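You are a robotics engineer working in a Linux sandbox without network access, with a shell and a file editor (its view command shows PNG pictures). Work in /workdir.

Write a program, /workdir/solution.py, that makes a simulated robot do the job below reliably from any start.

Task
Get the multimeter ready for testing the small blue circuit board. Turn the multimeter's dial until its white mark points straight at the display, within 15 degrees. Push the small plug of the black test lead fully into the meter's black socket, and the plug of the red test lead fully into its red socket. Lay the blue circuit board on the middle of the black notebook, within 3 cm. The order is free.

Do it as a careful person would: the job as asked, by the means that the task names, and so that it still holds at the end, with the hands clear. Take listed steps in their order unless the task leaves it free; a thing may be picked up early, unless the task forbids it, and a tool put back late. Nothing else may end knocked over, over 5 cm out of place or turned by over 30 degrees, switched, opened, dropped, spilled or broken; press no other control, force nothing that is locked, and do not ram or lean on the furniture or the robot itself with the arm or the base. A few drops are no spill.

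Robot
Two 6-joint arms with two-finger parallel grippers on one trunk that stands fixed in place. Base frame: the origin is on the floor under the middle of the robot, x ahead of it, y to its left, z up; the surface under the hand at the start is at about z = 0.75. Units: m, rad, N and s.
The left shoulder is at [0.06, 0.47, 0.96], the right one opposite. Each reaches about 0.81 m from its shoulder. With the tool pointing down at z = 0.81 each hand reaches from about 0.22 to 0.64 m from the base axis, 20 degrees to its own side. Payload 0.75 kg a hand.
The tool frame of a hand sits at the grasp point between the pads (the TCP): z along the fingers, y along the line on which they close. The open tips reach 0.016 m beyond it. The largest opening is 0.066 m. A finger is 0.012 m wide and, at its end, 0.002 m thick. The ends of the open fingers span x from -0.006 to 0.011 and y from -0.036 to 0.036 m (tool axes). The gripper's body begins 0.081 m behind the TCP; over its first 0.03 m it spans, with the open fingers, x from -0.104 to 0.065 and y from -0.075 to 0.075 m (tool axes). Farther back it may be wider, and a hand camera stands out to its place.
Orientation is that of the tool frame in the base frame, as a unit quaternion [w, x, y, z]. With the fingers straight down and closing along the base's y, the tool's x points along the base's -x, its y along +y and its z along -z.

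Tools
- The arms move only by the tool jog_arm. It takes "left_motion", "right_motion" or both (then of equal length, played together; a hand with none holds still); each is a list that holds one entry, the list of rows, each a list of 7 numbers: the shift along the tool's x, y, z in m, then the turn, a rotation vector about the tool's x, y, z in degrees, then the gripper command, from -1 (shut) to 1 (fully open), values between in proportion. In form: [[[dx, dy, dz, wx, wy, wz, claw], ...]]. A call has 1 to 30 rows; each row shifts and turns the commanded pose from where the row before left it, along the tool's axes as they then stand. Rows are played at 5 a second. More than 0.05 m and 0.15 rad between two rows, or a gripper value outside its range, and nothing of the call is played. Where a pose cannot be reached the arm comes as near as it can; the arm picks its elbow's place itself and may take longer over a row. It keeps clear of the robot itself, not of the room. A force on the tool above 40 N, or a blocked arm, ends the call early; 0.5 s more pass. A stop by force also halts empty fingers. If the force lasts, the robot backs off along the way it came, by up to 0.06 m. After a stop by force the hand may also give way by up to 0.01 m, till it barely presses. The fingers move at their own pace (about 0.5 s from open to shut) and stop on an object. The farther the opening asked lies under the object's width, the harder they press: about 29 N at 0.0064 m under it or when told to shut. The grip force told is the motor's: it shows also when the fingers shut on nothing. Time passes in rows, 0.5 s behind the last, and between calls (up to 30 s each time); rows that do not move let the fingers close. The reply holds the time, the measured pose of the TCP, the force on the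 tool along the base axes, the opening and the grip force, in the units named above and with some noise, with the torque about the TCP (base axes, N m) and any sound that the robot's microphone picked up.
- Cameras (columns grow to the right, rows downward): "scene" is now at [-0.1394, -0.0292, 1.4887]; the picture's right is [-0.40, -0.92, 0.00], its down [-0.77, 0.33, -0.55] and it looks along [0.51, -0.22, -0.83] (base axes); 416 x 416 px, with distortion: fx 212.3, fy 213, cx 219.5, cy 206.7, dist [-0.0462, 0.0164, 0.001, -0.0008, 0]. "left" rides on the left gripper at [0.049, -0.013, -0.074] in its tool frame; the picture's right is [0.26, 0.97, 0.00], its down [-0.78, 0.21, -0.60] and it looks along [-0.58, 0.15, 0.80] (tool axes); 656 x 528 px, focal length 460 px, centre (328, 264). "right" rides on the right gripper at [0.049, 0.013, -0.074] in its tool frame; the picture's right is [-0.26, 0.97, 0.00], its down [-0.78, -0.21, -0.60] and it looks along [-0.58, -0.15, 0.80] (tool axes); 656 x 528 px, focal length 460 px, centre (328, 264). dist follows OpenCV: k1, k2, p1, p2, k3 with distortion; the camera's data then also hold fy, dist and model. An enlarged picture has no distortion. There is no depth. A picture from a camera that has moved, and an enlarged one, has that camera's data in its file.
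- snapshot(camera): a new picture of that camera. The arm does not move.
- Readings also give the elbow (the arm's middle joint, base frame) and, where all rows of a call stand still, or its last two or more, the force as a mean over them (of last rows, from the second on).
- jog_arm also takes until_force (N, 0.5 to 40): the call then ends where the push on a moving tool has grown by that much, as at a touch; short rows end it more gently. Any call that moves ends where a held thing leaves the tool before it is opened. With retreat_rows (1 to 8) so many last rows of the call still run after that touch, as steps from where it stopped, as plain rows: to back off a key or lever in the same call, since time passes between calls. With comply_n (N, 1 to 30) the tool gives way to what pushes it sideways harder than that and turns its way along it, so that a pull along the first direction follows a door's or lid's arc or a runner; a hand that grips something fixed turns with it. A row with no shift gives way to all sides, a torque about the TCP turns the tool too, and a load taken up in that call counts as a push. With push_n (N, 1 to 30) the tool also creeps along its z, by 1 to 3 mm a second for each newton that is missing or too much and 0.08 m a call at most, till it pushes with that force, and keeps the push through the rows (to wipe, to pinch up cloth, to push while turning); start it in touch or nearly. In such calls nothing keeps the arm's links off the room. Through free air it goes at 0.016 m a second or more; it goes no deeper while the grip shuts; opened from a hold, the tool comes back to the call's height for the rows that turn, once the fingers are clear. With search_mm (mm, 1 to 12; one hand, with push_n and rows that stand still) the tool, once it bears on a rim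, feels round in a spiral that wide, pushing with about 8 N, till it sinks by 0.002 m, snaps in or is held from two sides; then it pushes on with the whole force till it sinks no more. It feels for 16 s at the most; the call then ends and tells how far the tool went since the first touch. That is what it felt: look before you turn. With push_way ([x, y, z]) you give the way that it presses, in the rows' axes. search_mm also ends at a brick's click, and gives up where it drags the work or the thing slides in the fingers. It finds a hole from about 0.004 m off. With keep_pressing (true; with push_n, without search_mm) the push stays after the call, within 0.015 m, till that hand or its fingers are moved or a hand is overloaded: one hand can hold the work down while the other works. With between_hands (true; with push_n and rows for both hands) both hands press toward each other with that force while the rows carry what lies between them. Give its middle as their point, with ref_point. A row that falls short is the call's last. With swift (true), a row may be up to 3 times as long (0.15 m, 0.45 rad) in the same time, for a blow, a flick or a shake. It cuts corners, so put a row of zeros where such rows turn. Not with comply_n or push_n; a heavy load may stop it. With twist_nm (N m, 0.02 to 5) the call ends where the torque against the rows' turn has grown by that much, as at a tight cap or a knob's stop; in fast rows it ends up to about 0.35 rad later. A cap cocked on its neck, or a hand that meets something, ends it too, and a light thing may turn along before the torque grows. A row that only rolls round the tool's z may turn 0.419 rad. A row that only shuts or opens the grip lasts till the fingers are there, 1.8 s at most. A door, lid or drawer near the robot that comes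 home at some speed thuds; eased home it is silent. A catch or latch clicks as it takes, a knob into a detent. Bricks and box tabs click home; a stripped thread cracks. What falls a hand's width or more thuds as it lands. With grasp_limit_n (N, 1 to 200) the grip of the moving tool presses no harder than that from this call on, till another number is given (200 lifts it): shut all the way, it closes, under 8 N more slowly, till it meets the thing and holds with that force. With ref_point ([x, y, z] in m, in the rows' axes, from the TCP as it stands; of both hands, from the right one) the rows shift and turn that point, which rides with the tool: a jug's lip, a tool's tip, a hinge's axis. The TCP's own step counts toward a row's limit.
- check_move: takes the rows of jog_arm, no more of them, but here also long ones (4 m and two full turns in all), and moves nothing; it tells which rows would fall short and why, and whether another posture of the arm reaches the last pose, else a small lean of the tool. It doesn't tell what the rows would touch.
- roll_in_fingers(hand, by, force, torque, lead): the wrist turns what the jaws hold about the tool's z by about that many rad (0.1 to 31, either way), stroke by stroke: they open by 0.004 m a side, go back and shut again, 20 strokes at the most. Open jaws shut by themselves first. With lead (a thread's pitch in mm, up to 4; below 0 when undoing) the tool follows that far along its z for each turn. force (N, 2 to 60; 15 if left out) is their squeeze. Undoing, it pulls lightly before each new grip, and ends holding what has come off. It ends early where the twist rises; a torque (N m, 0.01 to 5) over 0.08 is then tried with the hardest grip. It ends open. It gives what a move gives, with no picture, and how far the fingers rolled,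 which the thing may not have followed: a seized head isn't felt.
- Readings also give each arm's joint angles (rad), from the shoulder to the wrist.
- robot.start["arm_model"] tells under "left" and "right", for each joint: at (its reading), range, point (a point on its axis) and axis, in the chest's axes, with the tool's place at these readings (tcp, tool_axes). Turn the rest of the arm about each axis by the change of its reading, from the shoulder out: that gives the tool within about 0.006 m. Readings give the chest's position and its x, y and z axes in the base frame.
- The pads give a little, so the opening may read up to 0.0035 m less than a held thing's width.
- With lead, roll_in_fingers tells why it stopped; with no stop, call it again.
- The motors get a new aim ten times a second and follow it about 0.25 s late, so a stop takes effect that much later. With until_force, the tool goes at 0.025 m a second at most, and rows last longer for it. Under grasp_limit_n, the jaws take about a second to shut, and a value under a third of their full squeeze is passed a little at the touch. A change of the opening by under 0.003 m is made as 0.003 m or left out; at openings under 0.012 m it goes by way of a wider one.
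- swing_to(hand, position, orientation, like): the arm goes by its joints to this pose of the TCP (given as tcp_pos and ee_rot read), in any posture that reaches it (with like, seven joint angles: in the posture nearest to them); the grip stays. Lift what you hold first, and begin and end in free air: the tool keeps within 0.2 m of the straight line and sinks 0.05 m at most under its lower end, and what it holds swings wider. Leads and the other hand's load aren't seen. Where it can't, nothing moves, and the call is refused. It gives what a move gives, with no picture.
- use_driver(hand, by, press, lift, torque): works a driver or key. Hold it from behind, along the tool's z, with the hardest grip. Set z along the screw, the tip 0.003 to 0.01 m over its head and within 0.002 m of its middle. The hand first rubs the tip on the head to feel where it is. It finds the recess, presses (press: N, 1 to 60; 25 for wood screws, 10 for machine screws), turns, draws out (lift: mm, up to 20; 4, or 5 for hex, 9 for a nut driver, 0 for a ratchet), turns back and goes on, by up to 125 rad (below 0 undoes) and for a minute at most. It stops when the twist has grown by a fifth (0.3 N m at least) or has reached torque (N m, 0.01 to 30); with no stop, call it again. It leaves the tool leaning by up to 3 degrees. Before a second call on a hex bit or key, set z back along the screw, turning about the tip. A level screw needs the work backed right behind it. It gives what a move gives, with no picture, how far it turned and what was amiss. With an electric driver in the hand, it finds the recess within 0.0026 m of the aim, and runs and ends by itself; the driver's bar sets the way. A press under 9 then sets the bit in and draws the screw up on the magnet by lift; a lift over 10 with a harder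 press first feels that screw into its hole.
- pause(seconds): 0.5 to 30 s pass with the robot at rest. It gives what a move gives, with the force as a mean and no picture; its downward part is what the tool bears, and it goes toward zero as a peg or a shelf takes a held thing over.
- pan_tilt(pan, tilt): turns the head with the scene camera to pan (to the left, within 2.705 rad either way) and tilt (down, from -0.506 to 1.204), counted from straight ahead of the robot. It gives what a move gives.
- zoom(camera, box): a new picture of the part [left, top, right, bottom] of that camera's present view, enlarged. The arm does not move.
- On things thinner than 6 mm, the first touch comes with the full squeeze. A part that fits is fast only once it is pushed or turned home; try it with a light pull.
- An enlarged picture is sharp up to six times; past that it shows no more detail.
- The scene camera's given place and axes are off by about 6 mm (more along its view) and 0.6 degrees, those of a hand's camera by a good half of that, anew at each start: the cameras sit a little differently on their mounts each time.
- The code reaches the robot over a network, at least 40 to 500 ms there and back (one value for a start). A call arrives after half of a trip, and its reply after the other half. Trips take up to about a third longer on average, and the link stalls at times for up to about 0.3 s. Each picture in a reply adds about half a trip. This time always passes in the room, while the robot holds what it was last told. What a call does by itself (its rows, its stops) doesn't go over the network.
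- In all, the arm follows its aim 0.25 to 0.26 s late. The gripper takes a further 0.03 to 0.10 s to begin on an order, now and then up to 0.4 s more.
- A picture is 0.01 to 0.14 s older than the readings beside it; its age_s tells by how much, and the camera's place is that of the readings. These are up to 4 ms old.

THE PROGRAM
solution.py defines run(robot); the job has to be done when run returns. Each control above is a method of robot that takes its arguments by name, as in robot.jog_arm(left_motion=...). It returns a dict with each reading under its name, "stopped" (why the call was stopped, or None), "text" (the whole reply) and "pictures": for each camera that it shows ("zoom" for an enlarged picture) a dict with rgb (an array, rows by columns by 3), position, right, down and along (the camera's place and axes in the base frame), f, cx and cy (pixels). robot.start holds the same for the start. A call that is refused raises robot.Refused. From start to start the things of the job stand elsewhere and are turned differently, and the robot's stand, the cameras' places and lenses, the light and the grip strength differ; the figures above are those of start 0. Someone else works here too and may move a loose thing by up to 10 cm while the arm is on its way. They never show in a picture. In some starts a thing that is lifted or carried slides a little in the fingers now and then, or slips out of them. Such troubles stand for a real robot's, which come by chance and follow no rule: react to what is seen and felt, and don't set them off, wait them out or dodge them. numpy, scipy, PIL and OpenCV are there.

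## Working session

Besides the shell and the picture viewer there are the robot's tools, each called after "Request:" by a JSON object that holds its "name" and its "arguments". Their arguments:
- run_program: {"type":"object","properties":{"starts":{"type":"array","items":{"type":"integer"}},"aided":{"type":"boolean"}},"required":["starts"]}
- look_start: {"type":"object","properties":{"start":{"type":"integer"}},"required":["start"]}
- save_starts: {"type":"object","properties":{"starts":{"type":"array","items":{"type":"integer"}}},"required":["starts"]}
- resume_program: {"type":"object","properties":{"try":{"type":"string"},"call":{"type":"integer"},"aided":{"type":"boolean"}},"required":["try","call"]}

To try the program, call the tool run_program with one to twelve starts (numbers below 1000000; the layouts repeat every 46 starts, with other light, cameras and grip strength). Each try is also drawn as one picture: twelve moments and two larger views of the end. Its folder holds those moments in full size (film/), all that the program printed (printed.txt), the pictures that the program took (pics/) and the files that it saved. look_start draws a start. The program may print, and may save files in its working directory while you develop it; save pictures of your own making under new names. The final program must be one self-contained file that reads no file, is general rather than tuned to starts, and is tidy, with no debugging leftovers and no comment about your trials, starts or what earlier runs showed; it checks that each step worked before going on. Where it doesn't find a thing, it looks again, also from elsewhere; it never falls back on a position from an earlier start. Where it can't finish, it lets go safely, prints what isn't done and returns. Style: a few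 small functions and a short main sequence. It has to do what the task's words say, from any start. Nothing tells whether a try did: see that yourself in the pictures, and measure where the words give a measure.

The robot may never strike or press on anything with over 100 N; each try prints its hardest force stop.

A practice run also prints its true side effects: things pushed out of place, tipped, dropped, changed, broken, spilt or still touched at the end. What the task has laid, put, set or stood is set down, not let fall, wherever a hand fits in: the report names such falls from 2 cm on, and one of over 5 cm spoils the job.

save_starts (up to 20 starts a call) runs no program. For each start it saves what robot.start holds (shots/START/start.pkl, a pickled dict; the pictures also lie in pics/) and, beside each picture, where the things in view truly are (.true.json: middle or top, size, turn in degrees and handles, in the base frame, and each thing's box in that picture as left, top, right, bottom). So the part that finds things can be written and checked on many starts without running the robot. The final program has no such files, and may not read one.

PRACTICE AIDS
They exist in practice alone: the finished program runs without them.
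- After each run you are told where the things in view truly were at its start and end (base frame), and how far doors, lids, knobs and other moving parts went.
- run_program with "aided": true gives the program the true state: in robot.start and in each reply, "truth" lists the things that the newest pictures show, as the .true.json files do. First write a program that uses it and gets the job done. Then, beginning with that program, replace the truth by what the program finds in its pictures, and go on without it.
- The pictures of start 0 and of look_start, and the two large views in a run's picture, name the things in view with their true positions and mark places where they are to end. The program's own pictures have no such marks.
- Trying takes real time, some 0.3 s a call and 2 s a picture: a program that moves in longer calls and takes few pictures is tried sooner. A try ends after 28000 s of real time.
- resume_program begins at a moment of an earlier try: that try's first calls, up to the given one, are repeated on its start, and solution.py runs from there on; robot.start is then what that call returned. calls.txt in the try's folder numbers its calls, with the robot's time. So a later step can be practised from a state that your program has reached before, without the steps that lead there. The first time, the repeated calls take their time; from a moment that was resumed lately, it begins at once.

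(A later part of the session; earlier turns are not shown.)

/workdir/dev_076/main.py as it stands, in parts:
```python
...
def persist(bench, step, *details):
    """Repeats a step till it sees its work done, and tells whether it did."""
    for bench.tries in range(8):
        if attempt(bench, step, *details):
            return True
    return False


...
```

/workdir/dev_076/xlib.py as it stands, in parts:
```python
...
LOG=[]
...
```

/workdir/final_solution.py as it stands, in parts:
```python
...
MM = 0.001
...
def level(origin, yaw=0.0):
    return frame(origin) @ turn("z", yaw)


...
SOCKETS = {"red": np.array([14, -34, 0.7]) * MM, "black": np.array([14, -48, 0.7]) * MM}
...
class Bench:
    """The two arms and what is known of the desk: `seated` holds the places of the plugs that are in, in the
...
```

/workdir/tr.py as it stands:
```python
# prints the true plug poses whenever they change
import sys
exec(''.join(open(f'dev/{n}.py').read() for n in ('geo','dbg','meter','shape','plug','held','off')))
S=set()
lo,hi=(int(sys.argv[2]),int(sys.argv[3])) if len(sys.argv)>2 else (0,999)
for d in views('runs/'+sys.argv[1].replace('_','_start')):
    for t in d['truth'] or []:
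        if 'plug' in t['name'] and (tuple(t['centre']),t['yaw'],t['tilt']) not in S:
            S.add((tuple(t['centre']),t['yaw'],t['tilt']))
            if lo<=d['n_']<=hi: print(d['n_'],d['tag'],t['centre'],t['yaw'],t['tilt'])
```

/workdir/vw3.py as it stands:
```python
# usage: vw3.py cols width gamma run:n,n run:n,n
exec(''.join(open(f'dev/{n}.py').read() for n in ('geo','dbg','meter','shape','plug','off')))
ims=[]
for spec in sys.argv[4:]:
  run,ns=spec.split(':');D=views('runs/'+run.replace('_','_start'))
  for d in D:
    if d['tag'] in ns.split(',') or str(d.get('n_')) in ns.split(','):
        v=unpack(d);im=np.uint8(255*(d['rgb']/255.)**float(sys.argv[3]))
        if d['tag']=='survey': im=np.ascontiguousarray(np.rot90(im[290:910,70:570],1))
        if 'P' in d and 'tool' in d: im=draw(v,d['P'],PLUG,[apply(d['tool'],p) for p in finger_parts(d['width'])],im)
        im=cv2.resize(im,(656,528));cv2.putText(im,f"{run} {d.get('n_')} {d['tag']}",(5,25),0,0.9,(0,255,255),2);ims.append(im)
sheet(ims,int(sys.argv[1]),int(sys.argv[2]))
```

View /workdir/pics/m.png

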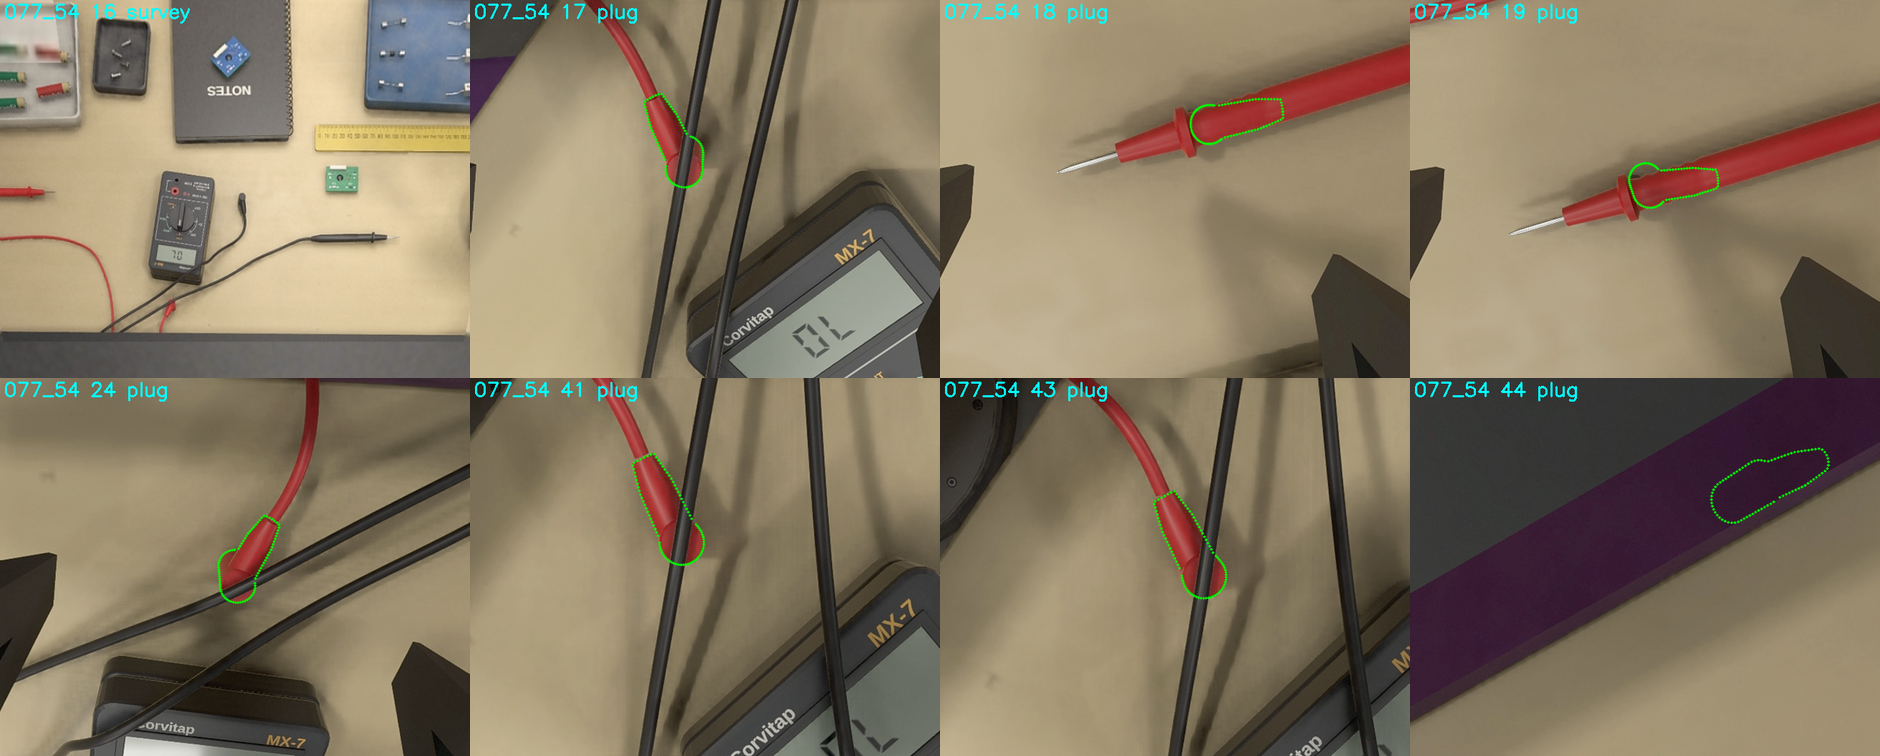

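```bash
cd /workdir && ./mk.sh xlib.py main.py && python3 final.py | tail -1
```

```text
1768 lines 163 functions
```

Request:
{"name": "run_program", "arguments": {"starts": [170,161,147,108], "aided": true}}

```text
start 170: the program ran to its end; ended at 437 s after 217 calls; force stops 0; side effects: none; picture: runs/078_start170/film.png
truly, at the start (base frame, m): range dial middle [0.371, 0.037, 0.78], turned to 45.0 degrees (shut 0.0, open 270.0); test lead plug middle [0.436, -0.148, 0.757], turned 33.0 degrees; multimeter middle [0.37, 0.033, 0.763], turned 162.0 degrees; salvaged circuit board middle [0.445, -0.091, 0.754], turned 40.0 degrees; notebook middle [0.646, -0.135, 0.756], turned -178.0 degrees; test probe middle [0.342, -0.26, 0.755], turned -90.0 degrees; spare circuit board middle [0.42, -0.24, 0.754], turned -90.0 degrees; test lead middle [0.344, 0.171, 0.756]; test probe middle [0.402, 0.19, 0.755], turned -90.0 degrees; ruler middle [0.476, -0.36, 0.751], turned -90.0 degrees; test lead middle [0.278, -0.046, 0.747]; glass fuse middle [0.542, -0.303, 0.757], turned -98.0 degrees; small battery middle [0.529, 0.138, 0.759], turned -78.0 degrees; small battery middle [0.511, 0.196, 0.759], turned -87.0 degrees; case screw middle [0.552, 0.057, 0.756], turned 50.0 degrees; small battery middle [0.545, 0.195, 0.759], turned -91.0 degrees
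truly, at the end (base frame, m): range dial middle [0.364, 0.04, 0.78], turned to 135.0 degrees (shut 0.0, open 270.0); test lead plug middle [0.359, 0.091, 0.784], turned -15.0 degrees; multimeter middle [0.363, 0.036, 0.763], turned 164.0 degrees; test lead plug middle [0.355, 0.073, 0.784], turned 31.0 degrees; salvaged circuit board middle [0.64, -0.133, 0.767], turned 30.0 degrees; notebook middle [0.646, -0.135, 0.756], turned -178.0 degrees; test probe middle [0.338, -0.26, 0.755], turned -90.0 degrees; test lead middle [0.344, 0.173, 0.758]; steel parts dish middle [0.35, -0.48, 0.771], turned -90.0 degrees; test probe middle [0.402, 0.19, 0.755], turned -90.0 degrees; spare circuit board middle [0.42, -0.24, 0.754], turned -90.0 degrees; ruler middle [0.476, -0.36, 0.751], turned -90.0 degrees; small battery middle [0.511, 0.196, 0.759], turned -87.0 degrees; glass fuse middle [0.542, -0.303, 0.757], turned -98.0 degrees; test lead middle [0.294, 0.014, 0.761]; small battery middle [0.545, 0.195, 0.759], turned -91.0 degrees
truly, parts that move: range dial turns from 0 (shut) to 270 (open) degrees: 45 at the start, 44.1 to 135 on the way, 135 at the end
All done.
PLAN red 0.94 left flip 0 tilt -22 swing -45
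PUSH left 0.093 6 True
PLAN black 0.0 right flip 0 tilt 12 swing None
STOPOVER
PLAN black 1.86 left flip 0 tilt 2 swing 90
PUSH left 0.092 18 True

start 161: the program ran to its end; ended at 438 s after 213 calls; force stops 0; side effects: none; picture: runs/078_start161/film.png
truly, at the start (base frame, m): range dial middle [0.269, 0.049, 0.78], turned to 45.0 degrees (shut 0.0, open 270.0); multimeter middle [0.273, 0.048, 0.763], turned -105.0 degrees; test lead plug middle [0.309, 0.163, 0.757], turned -156.0 degrees; salvaged circuit board middle [0.337, -0.051, 0.754], turned -132.0 degrees; notebook middle [0.535, -0.078, 0.756], turned -7.0 degrees; test probe middle [0.291, -0.21, 0.756], turned -90.0 degrees; test probe middle [0.352, 0.24, 0.755], turned -90.0 degrees; spare circuit board middle [0.37, -0.19, 0.754], turned -90.0 degrees; test lead middle [0.35, 0.274, 0.753]; small battery middle [0.479, 0.188, 0.759], turned -78.0 degrees; small battery middle [0.461, 0.246, 0.759], turned -87.0 degrees; case screw middle [0.502, 0.108, 0.756], turned 50.0 degrees; small battery middle [0.495, 0.245, 0.759], turned -91.0 degrees; small battery middle [0.524, 0.189, 0.759], turned -98.0 degrees; case screw middle [0.516, 0.097, 0.756], turned -50.0 degrees; battery tray middle [0.51, 0.22, 0.758], turned -88.0 degrees
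truly, at the end (base frame, m): range dial middle [0.265, 0.056, 0.78], turned to 135.0 degrees (shut 0.0, open 270.0); test lead plug middle [0.213, 0.051, 0.784], turned 74.0 degrees; multimeter middle [0.269, 0.055, 0.763], turned -107.0 degrees; test lead plug middle [0.234, 0.052, 0.784], turned 178.0 degrees; salvaged circuit board middle [0.527, -0.078, 0.767], turned -140.0 degrees; notebook middle [0.535, -0.078, 0.756], turned -7.0 degrees; test lead middle [0.321, 0.256, 0.756]; steel parts dish middle [0.3, -0.43, 0.771], turned -90.0 degrees; test probe middle [0.352, 0.24, 0.755], turned -90.0 degrees; test probe middle [0.291, -0.21, 0.756], turned -89.0 degrees; spare circuit board middle [0.37, -0.19, 0.754], turned -90.0 degrees; ruler middle [0.426, -0.31, 0.751], turned -90.0 degrees; computer power button middle [0.455, 0.547, 1.121], slid to -0.0 (shut 0.0, open 0.002); small battery middle [0.461, 0.246, 0.759], turned -87.0 degrees; power resistor middle [0.486, -0.358, 0.758], turned -84.0 degrees; small battery middle [0.495, 0.245, 0.759], turned -91.0 degrees
truly, parts that move: range dial turns from 0 (shut) to 270 (open) degrees: 45 at the start, 44 to 135 on the way, 135 at the end; computer power button slides from 0 (shut) to 2 (open) mm: -0 at the start, -0 to -0 on the way, -0 at the end
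Trouble: a place is out of the left arm's reach.
All done.
PLAN black 1.68 right flip 180 tilt 2 swing 90
PUSH right 0.044 10 True
PLAN red 0.34 left flip 180 tilt 12 swing 15
PUSH left 0.113 10 True

start 147: the program ran to its end; ended at 417 s after 222 calls; force stops 0; side effects: none; picture: runs/078_start147/film.png
truly, at the start (base frame, m): range dial middle [0.386, 0.045, 0.78], turned to 45.0 degrees (shut 0.0, open 270.0); multimeter middle [0.385, 0.041, 0.763], turned 168.0 degrees; salvaged circuit board middle [0.405, -0.08, 0.754], turned 131.0 degrees; notebook middle [0.59, -0.097, 0.756], turned -78.0 degrees; spare circuit board middle [0.37, -0.19, 0.754], turned -90.0 degrees; test probe middle [0.292, -0.21, 0.755], turned -90.0 degrees; ruler middle [0.426, -0.31, 0.751], turned -90.0 degrees; glass fuse middle [0.492, -0.253, 0.757], turned -98.0 degrees; blown fuse middle [0.532, -0.254, 0.757], turned -88.0 degrees; power resistor middle [0.486, -0.358, 0.758], turned -84.0 degrees; test lead middle [0.309, 0.236, 0.752]; steel parts dish middle [0.3, -0.43, 0.771], turned -90.0 degrees; test probe middle [0.348, 0.24, 0.755], turned -90.0 degrees; parts tray middle [0.535, -0.32, 0.758], turned -92.0 degrees; test lead middle [0.206, -0.001, 0.732]; glass fuse middle [0.572, -0.255, 0.757], turned -78.0 degrees
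truly, at the end (base frame, m): range dial middle [0.382, 0.048, 0.78], turned to 135.0 degrees (shut 0.0, open 270.0); test lead plug middle [0.378, 0.103, 0.784], turned -89.0 degrees; multimeter middle [0.381, 0.044, 0.763], turned 168.0 degrees; test lead plug middle [0.37, 0.081, 0.784], turned 33.0 degrees; salvaged circuit board middle [0.586, -0.099, 0.767], turned 127.0 degrees; notebook middle [0.59, -0.097, 0.756], turned -78.0 degrees; steel parts dish middle [0.3, -0.43, 0.771], turned -90.0 degrees; test lead middle [0.315, 0.232, 0.756]; test probe middle [0.348, 0.24, 0.755], turned -90.0 degrees; test probe middle [0.292, -0.21, 0.755], turned -89.0 degrees; spare circuit board middle [0.37, -0.19, 0.754], turned -90.0 degrees; ruler middle [0.426, -0.31, 0.751], turned -90.0 degrees; computer power button middle [0.455, 0.547, 1.121], slid to -0.0 (shut 0.0, open 0.002); small battery middle [0.461, 0.246, 0.759], turned -87.0 degrees; power resistor middle [0.486, -0.358, 0.758], turned -84.0 degrees; small battery middle [0.495, 0.245, 0.759], turned -91.0 degrees
truly, parts that move: range dial turns from 0 (shut) to 270 (open) degrees: 45 at the start, 44 to 135.3 on the way, 135 at the end; computer power button slides from 0 (shut) to 2 (open) mm: -0 at the start, -0 to -0 on the way, -0 at the end
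Trouble: the black plug is not where it was seen.
All done.
PLAN red 0.41 left flip 180 tilt 12 swing -45
PUSH left 0.089 22 True
PLAN black 1.86 left flip 180 tilt 22 swing 15
PUSH left 0.161 14 True

start 108: the program ran to its end; ended at 420 s after 219 calls; force stops 0; side effects: none; picture: runs/078_start108/film.png
truly, at the start (base frame, m): range dial middle [0.456, 0.066, 0.78], turned to 45.0 degrees (shut 0.0, open 270.0); multimeter middle [0.457, 0.07, 0.763], turned -21.0 degrees; test lead plug middle [0.36, 0.056, 0.757], turned 179.0 degrees; salvaged circuit board middle [0.448, -0.077, 0.754], turned 137.0 degrees; notebook middle [0.632, -0.077, 0.756], turned -1.0 degrees; test probe middle [0.391, -0.21, 0.756], turned -90.0 degrees; spare circuit board middle [0.47, -0.19, 0.754], turned -90.0 degrees; test lead middle [0.413, 0.198, 0.759]; ruler middle [0.526, -0.31, 0.751], turned -90.0 degrees; steel parts dish middle [0.4, -0.43, 0.771], turned -90.0 degrees; test probe middle [0.452, 0.24, 0.755], turned -90.0 degrees; glass fuse middle [0.592, -0.253, 0.757], turned -98.0 degrees; test lead middle [0.272, -0.046, 0.681]; power resistor middle [0.586, -0.358, 0.758], turned -84.0 degrees; blown fuse middle [0.632, -0.254, 0.757], turned -88.0 degrees; small battery middle [0.579, 0.188, 0.759], turned -78.0 degrees
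truly, at the end (base frame, m): range dial middle [0.455, 0.07, 0.78], turned to 135.0 degrees (shut 0.0, open 270.0); test lead plug middle [0.447, 0.015, 0.784], turned 54.0 degrees; multimeter middle [0.456, 0.074, 0.763], turned -21.0 degrees; test lead plug middle [0.452, 0.038, 0.784], turned -54.0 degrees; salvaged circuit board middle [0.626, -0.077, 0.767], turned 123.0 degrees; notebook middle [0.632, -0.077, 0.756], turned -1.0 degrees; steel parts dish middle [0.4, -0.43, 0.771], turned -90.0 degrees; test probe middle [0.392, -0.21, 0.755], turned -88.0 degrees; test lead middle [0.42, 0.201, 0.762]; test probe middle [0.452, 0.24, 0.755], turned -90.0 degrees; spare circuit board middle [0.47, -0.19, 0.754], turned -90.0 degrees; ruler middle [0.526, -0.31, 0.751], turned -90.0 degrees; test lead middle [0.296, -0.042, 0.714]; small battery middle [0.561, 0.246, 0.759], turned -87.0 degrees; glass fuse middle [0.592, -0.253, 0.757], turned -98.0 degrees; small battery middle [0.595, 0.245, 0.759], turned -91.0 degrees
truly, parts that move: range dial turns from 0 (shut) to 270 (open) degrees: 45 at the start, 44.3 to 135 on the way, 135 at the end
Trouble: the blue board is not where it was seen.
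All done.
SWING right [  1. -39.   8. -28.  -6.  26.] [  1. -32.  -4. 
PLAN red 0.79 left flip 180 tilt 12 swing 60
PUSH left 0.036 22 True
PLAN black 0.77 right flip 180 tilt 32 swing -15
PUSH right 0.072 18 True
```

```bash
cd /workdir && cat > dev/e28.py <<'EOF'


def run(robot):
    robot.start["pictures"] = {name: robot.snapshot(camera=name)["pictures"][name] for name in ("left", "right")}
    bench = Bench(robot)
    left, right = bench.arms
    left.mount, left.offsets = np.array([-0.8, -0.4, -2.3]) * MM, np.array([0.5, 10.4, -8.4, 4.8, -8.1, 20.]) * MM
    right.mount, right.offsets = np.array([1.1, 0.6, -9.]) * MM, np.array([14.5, 21.5, -16.4, -63.7, 8.1, 23.5]) * MM
    left.calibrated = right.calibrated = True
    bench.seated["red"] = level(SOCKETS["red"], 60)
    print(persist(bench, plug_in, "black"))
    print('\n'.join(l[:130] for l in LOG if l.startswith(('PLAN','PUSH','STOP','SWEEP','plug shut','SEATED','LIFTS','TROUBLE')))[:1500])
EOF
./mk.sh xlib.py main.py e28.py; for r in 077_start161 078_start161 078_start147 075_start147; do echo == $r; grep -B14 -m1 "TROUBLE" runs/$r/log.txt | cut -c1-130; done
```

```text
== 077_start161
keep 35 sight
SEATED black 1.55 [-0.1  0.2  0.1  0.1 -0.3  1. ]
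keep 36 seated
  travel left 0.81 [305.  143.  813.3] yaw 127.4 z [-0.208  0.272 -0.94 ]
see plug red 1.2 [299.7 156.5 750.4] yaw 23.6 z [ 0.006 -0.016  1.   ] 1
see plug red 1.26 [301.7 156.3 748. ] yaw 24.9 z [-0.116 -0.002  0.993] -3
see plug red 0.49 [305.8 147.1 754.8] yaw 24.1 z [-0.408  0.913  0.   ] -90
see plug red 1.66 [299.7 156.2 765.6] yaw 24.2 z [ 0.125  0.029 -0.992] 179
keep 37 plug
PLAN hand red left 9.5 flip 158 [300. -60. 815.] yaw 30.0 z [ 0.321 -0.557  0.766]
  travel left 0.81 [ 250.  320. 1000.] yaw 135.0 z [ 0. -0. -1.]
  travel left 0.81 [333.  170.8 796.6] yaw -155.8 z [-0.342 -0.153 -0.927]
see plug red 1.81 [301.  155.4 766.2] yaw 24.1 z [-0.032  0.043 -0.999] -177
keep 38 plug
TROUBLE a place is out of the left arm's reach 
== 078_start161
keep 34 sight
SEATED black 1.5 [-0.1  0.2  0.   0.2 -0.3  0.7]
keep 35 seated
  travel left 0.81 [305.  142.9 813.3] yaw 127.4 z [-0.208  0.272 -0.94 ]
see plug red 1.21 [299.8 156.2 750.4] yaw 23.6 z [ 0.007 -0.015  1.   ] 1
see plug red 1.21 [299.8 156.2 750.5] yaw 23.7 z [ 0.008 -0.013  1.   ] 1
see plug red 0.51 [305.8 146.9 754.9] yaw 23.9 z [-0.404  0.914  0.047] -87
see plug red 1.68 [299.8 156.  765.6] yaw 24.0 z [ 0.124  0.039 -0.991] 179
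keep 36 plug
PLAN hand red left 9.5 flip 158 [300. -60. 815.] yaw 30.0 z [ 0.321 -0.557  0.766]
  travel left 0.81 [ 250.  320. 1000.] yaw 135.0 z [ 0. -0. -1.]
  travel left 0.81 [333.1 170.6 796.5] yaw -156.0 z [-0.342 -0.152 -0.927]
see plug red 1.82 [301.4 155.2 765.6] yaw 23.9 z [-0.017  0.054 -0.998] -177
keep 37 plug
TROUBLE a place is out of the left arm's reach 
== 078_start147
SEATED red 1.63 [-0.2 -0.   0.9 -0.2  0.1 -0.1]
keep 34 seated
  travel left 0.81 [ 250.  320. 1000.] yaw 135.0 z [ 0. -0. -1.]
  travel right 0.81 [325.2 -91.1 813.9] yaw -125.5 z [-0.199 -0.278 -0.94 ]
see plug black 0.21 [311.6 -74.4 752.6] yaw 122.9 z [ 0.251 -0.374  0.893] 0
see plug black 0.12 [305.6 -82.  754.6] yaw 107.5 z [0.689 0.104 0.717] 44
see plug black 0.17 [301.9 -79.4 754.4] yaw 106.8 z [0.952 0.28  0.12 ] 83
see plug black 1.17 [307.8 -73.5 763.2] yaw 113.9 z [ 0.313  0.249 -0.917] 157
keep 35 plug
PLAN hand black right 4.61 flip -22 [360. -60. 815.] yaw -150.0 z [-0.321  0.557  0.766]
  travel right 0.81 [ 250. -320. 1000.] yaw -135.0 z [ 0.  0. -1.]
  travel right 0.81 [299.1 -43.6 796.3] yaw 113.9 z [ 0.152 -0.342 -0.927]
see plug black 0.79 [312.  -73.  763.3] yaw 117.1 z [-0.029  0.03  -0.999] -179
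keep 36 plug
TROUBLE the black plug is not where it was seen 
== 075_start147
SEATED red 1.75 [-0.2  0.1  1.  -0.2  0.2 -5.2]
keep 34 seated
  travel left 0.81 [ 250.  320. 1000.] yaw 135.0 z [ 0. -0. -1.]
  travel right 0.81 [325.4 -90.7 813.9] yaw -125.5 z [-0.199 -0.278 -0.94 ]
see plug black 0.11 [314.8 -76.9 750.5] yaw 119.5 z [ 0.058 -0.128  0.99 ] -1
see plug black 0.11 [310.  -80.3 752.2] yaw 119.8 z [0.518 0.245 0.82 ] 35
see plug black 0.09 [315.5 -77.9 756. ] yaw 127.6 z [ 0.791  0.611 -0.045] 93
see plug black 1.18 [310.6 -74.5 764.4] yaw 112.1 z [ 0.104  0.403 -0.909] 166
keep 35 plug
PLAN hand black right 4.6 flip -22 [360. -60. 815.] yaw -150.0 z [-0.321  0.557  0.766]
  travel right 0.81 [ 250. -320. 1000.] yaw -135.0 z [ 0.  0. -1.]
  travel right 0.81 [300.5 -42.5 797.5] yaw 112.1 z [ 0.141 -0.347 -0.927]
see plug black 0.79 [311.6 -70.6 764.5] yaw 113.7 z [-0.025  0.008 -1.   ] -179
keep 36 plug
TROUBLE the black plug is not where it was seen 
```

```bash
cd /workdir && python3 vw3.py 4 470 0.7 078_161:36,37,38,39 078_147:35,36,37,38; grep -A14 -m1 "TROUBLE" runs/078_start147/log.txt | cut -c1-130; python3 tr.py 078_147 | head -12; grep -h "see plug" runs/07*/log.txt | awk '{r=$NF; if (r<0) r=-r; if (r>110 && $4>1.0) print}' | wc -l;  grep "see plug" runs/07*/log.txt | awk '{r=$NF; if (r<0) r=-r; if (r>110 && $4>1.0) print}' | cut -c1-130
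```

```text
TROUBLE the black plug is not where it was seen 
   glide [-1.3 -2.7  0.2] [  2.1 -30.   -6.9   5.9   0.5  -5.2]
  travel right 0.81 [ 250. -320. 1000.] yaw -135.0 z [ 0.  0. -1.]
keep 37 survey
meter 0.57 [389.6  44.5 776. ] yaw 170.0 z [0. 0. 1.] [(array([0.4 , 0.32]), array([0.9 , 0.58]))]
  travel right 0.81 [312.3 -58.3 813.9] yaw -122.0 z [-0.181 -0.29  -0.94 ]
see plug black 1.37 [310.9 -73.6 750. ] yaw 112.7 z [0.009 0.045 0.999] 1
keep 38 plug
PLAN black 1.86 left flip 180 tilt 22 swing 15
  travel right 0.81 [ 250. -320. 1000.] yaw -135.0 z [ 0.  0. -1.]
  travel left 0.81 [304.2 -57.1 802.2] yaw 112.7 z [ 0.158 -0.378 -0.912]
see plug black 1.91 [311.2 -72.6 751.5] yaw 112.0 z [-0.004  0.03   1.   ] 0
keep 39 plug
   glide [-1.6  0.2  1.7] [ -3.1  15.   -6.5   8.5  -4.1 -16.2]
   nudge [ 1.6 -0.2 -1.7] [ 0.8  0.4 -1.8] [ -1.1   8.7   1.4   6.7 -12.4 -11.4]
2 sight [0.315, -0.106, 0.757] -32.0 0
2 sight [0.241, 0.051, 0.757] -122.0 0
8 sight [0.315, -0.106, 0.757] -32.0 1
26 held [0.312, -0.1, 0.757] -44.0 10
26 held [0.238, 0.055, 0.78] -122.0 1
27 held [0.309, -0.071, 0.757] -68.0 3
27 held [0.37, 0.077, 0.819] 33.0 0
28 sight [0.371, 0.077, 0.819] 33.0 0
29 held [0.375, 0.079, 0.794] 33.0 1
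31 held [0.374, 0.079, 0.787] 33.0 1
33 sight [0.309, -0.072, 0.757] -68.0 2
33 sight [0.373, 0.08, 0.784] 34.0 0
25
runs/072_start108/log.txt:see plug black 1.03 [262.6 -56.3 765.1] yaw -37.1 z [ 0.372  0.373 -0.85 ] -149
runs/072_start109/log.txt:see plug red 1.04 [371.6 -78.7 792. ] yaw 153.4 z [-0.056  0.363 -0.93 ] 163
runs/072_start98/log.txt:see plug black 1.18 [215.2 -70.7 764.7] yaw -50.4 z [ 0.418  0.354 -0.836] -147
runs/073_start105/log.txt:see plug black 1.4 [232.3 -65.6 765.3] yaw 22.6 z [ 0.094  0.    -0.996] 178
runs/073_start108/log.txt:see plug black 1.07 [262.7 -56.8 764.8] yaw -36.8 z [ 0.372  0.387 -0.844] -148
runs/074_start117/log.txt:see plug black 1.32 [266.4 -26.2 766. ] yaw -130.8 z [ 0.231  0.292 -0.928] 179
runs/074_start120/log.txt:see plug red 1.11 [238.1 130.5 764.6] yaw -69.3 z [ 0.348  0.181 -0.92 ] -157
runs/074_start124/log.txt:see plug red 1.37 [256.2  64.  766. ] yaw -14.8 z [ 0.117 -0.007 -0.993] -179
runs/075_start144/log.txt:see plug black 1.08 [215.8 -63.3 765.9] yaw -51.7 z [-0.24  -0.044 -0.97 ] 168
runs/075_start147/log.txt:see plug black 1.18 [310.6 -74.5 764.4] yaw 112.1 z [ 0.104  0.403 -0.909] 166
runs/075_start147/log.txt:see plug black 1.16 [307.2 -71.9 768.6] yaw 108.0 z [ 0.396  0.027 -0.918] 157
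runs/077_start161/log.txt:see plug red 1.66 [299.7 156.2 765.6] yaw 24.2 z [ 0.125  0.029 -0.992] 179
runs/077_start161/log.txt:see plug red 1.81 [301.  155.4 766.2] yaw 24.1 z [-0.032  0.043 -0.999] -177
runs/077_start161/log.txt:see plug red 1.06 [296.4 159.4 765. ] yaw 30.8 z [ 0.447 -0.373 -0.813] 147
runs/077_start166/log.txt:see plug red 1.06 [239.3 131.1 763.4] yaw -75.5 z [ 0.456  0.031 -0.89 ] -153
runs/077_start170/log.txt:see plug red 1.41 [252.1  61.5 767.8] yaw -15.2 z [ 0.086  0.006 -0.996] -178
runs/077_start170/log.txt:see plug black 1.29 [ 413.4 -122.6  757.7] yaw 169.2 z [-0.265 -0.694 -0.669] -133
runs/077_start170/log.txt:see plug black 1.12 [ 412.6 -123.2  760.8] yaw 165.7 z [-0.015 -0.771 -0.636] -131
runs/077_start170/log.txt:see plug black 1.28 [ 411.2 -121.3  762.4] yaw 165.5 z [-0.18  -0.852 -0.492] -120
runs/077_start170/log.txt:see plug black 1.09 [ 417.6 -123.8  757.3] yaw 157.5 z [-0.445 -0.675 -0.588] -127
runs/078_start147/log.txt:see plug black 1.17 [307.8 -73.5 763.2] yaw 113.9 z [ 0.313  0.249 -0.917] 157
runs/078_start161/log.txt:see plug red 1.01 [296.6 159.4 764.1] yaw 31.7 z [ 0.47  -0.451 -0.759] 141
runs/078_start161/log.txt:see plug red 1.68 [299.8 156.  765.6] yaw 24.0 z [ 0.124  0.039 -0.991] 179
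runs/078_start161/log.txt:see plug red 1.82 [301.4 155.2 765.6] yaw 23.9 z [-0.017  0.054 -0.998] -177
runs/078_start170/log.txt:see plug red 1.4 [252.4  61.1 766.6] yaw -14.7 z [ 0.107 -0.001 -0.994] -179
```

View /workdir/pics/m.png

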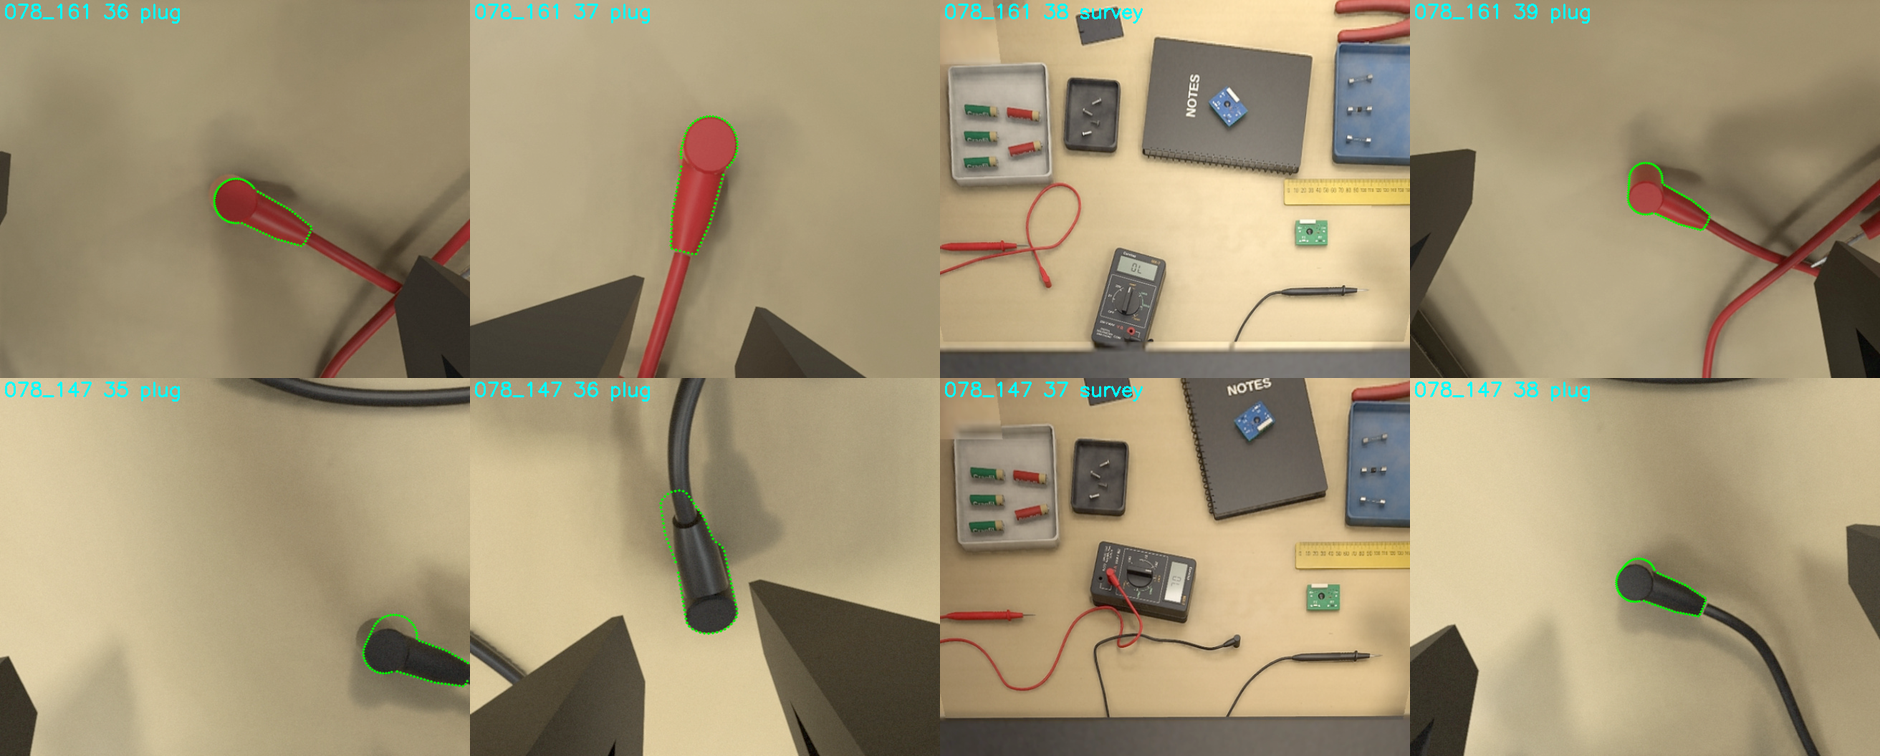

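Request:
{"name": "resume_program", "arguments": {"try": "077_start170", "call": 277, "aided": true}}

```text
start 170: the program ran to its end; ended at 707 s after 74 calls; force stops 0; side effects: none; picture: runs/079_start170/film.png
truly, at the start (base frame, m): range dial middle [0.371, 0.037, 0.78], turned to 45.0 degrees (shut 0.0, open 270.0); test lead plug middle [0.436, -0.148, 0.757], turned 33.0 degrees; multimeter middle [0.37, 0.033, 0.763], turned 162.0 degrees; salvaged circuit board middle [0.445, -0.091, 0.754], turned 40.0 degrees; notebook middle [0.646, -0.135, 0.756], turned -178.0 degrees; test probe middle [0.342, -0.26, 0.755], turned -90.0 degrees; spare circuit board middle [0.42, -0.24, 0.754], turned -90.0 degrees; test lead middle [0.344, 0.171, 0.756]; test probe middle [0.402, 0.19, 0.755], turned -90.0 degrees; ruler middle [0.476, -0.36, 0.751], turned -90.0 degrees; test lead middle [0.278, -0.046, 0.747]; glass fuse middle [0.542, -0.303, 0.757], turned -98.0 degrees; small battery middle [0.529, 0.138, 0.759], turned -78.0 degrees; small battery middle [0.511, 0.196, 0.759], turned -87.0 degrees; case screw middle [0.552, 0.057, 0.756], turned 50.0 degrees; small battery middle [0.545, 0.195, 0.759], turned -91.0 degrees
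truly, at the end (base frame, m): range dial middle [0.369, 0.041, 0.78], turned to 135.0 degrees (shut 0.0, open 270.0); test lead plug middle [0.377, 0.089, 0.784], turned 166.0 degrees; multimeter middle [0.368, 0.037, 0.763], turned 161.0 degrees; test lead plug middle [0.362, 0.074, 0.784], turned 40.0 degrees; salvaged circuit board middle [0.641, -0.132, 0.767], turned 30.0 degrees; notebook middle [0.646, -0.135, 0.756], turned -178.0 degrees; test lead middle [0.343, 0.175, 0.759]; test lead middle [0.292, -0.022, 0.762]; test probe middle [0.402, 0.19, 0.755], turned -90.0 degrees; screw tray middle [0.575, 0.05, 0.756], turned -94.0 degrees; battery tray middle [0.56, 0.17, 0.758], turned -88.0 degrees; test probe middle [0.338, -0.26, 0.755], turned -91.0 degrees; steel parts dish middle [0.35, -0.48, 0.771], turned -90.0 degrees; spare circuit board middle [0.42, -0.24, 0.754], turned -90.0 degrees; ruler middle [0.476, -0.36, 0.751], turned -90.0 degrees; battery cover middle [0.7, 0.04, 0.752], turned -78.0 degrees
truly, parts that move: range dial turns from 0 (shut) to 270 (open) degrees: 45 at the start, 44.3 to 135 on the way, 135 at the end
True
PLAN hand black right 5.91 flip 12 [360. -60. 815.] yaw 30.0 z [-0.321  0.557  0.766]
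plug shut None [ 399.3 -123.8  765.9] yaw 152.2 z [ 0.187 -0.104 -0.977] [-0.2  0.5  3.5] [-0.18, 0.16, -0.08] 0.0059 32.8 []
plug shut None [354.9 -48.6 836. ] yaw -137.4 z [ 0.554 -0.358 -0.752] [  4.5 -12.7   0.1] [0.32, 0.06, 0.35] 0.0075 33.2 []
PUSH left 0.16 14 True
SEATED black 1.63 [-0.   0.1  0.9  0.5 -0.3  5.1]
```

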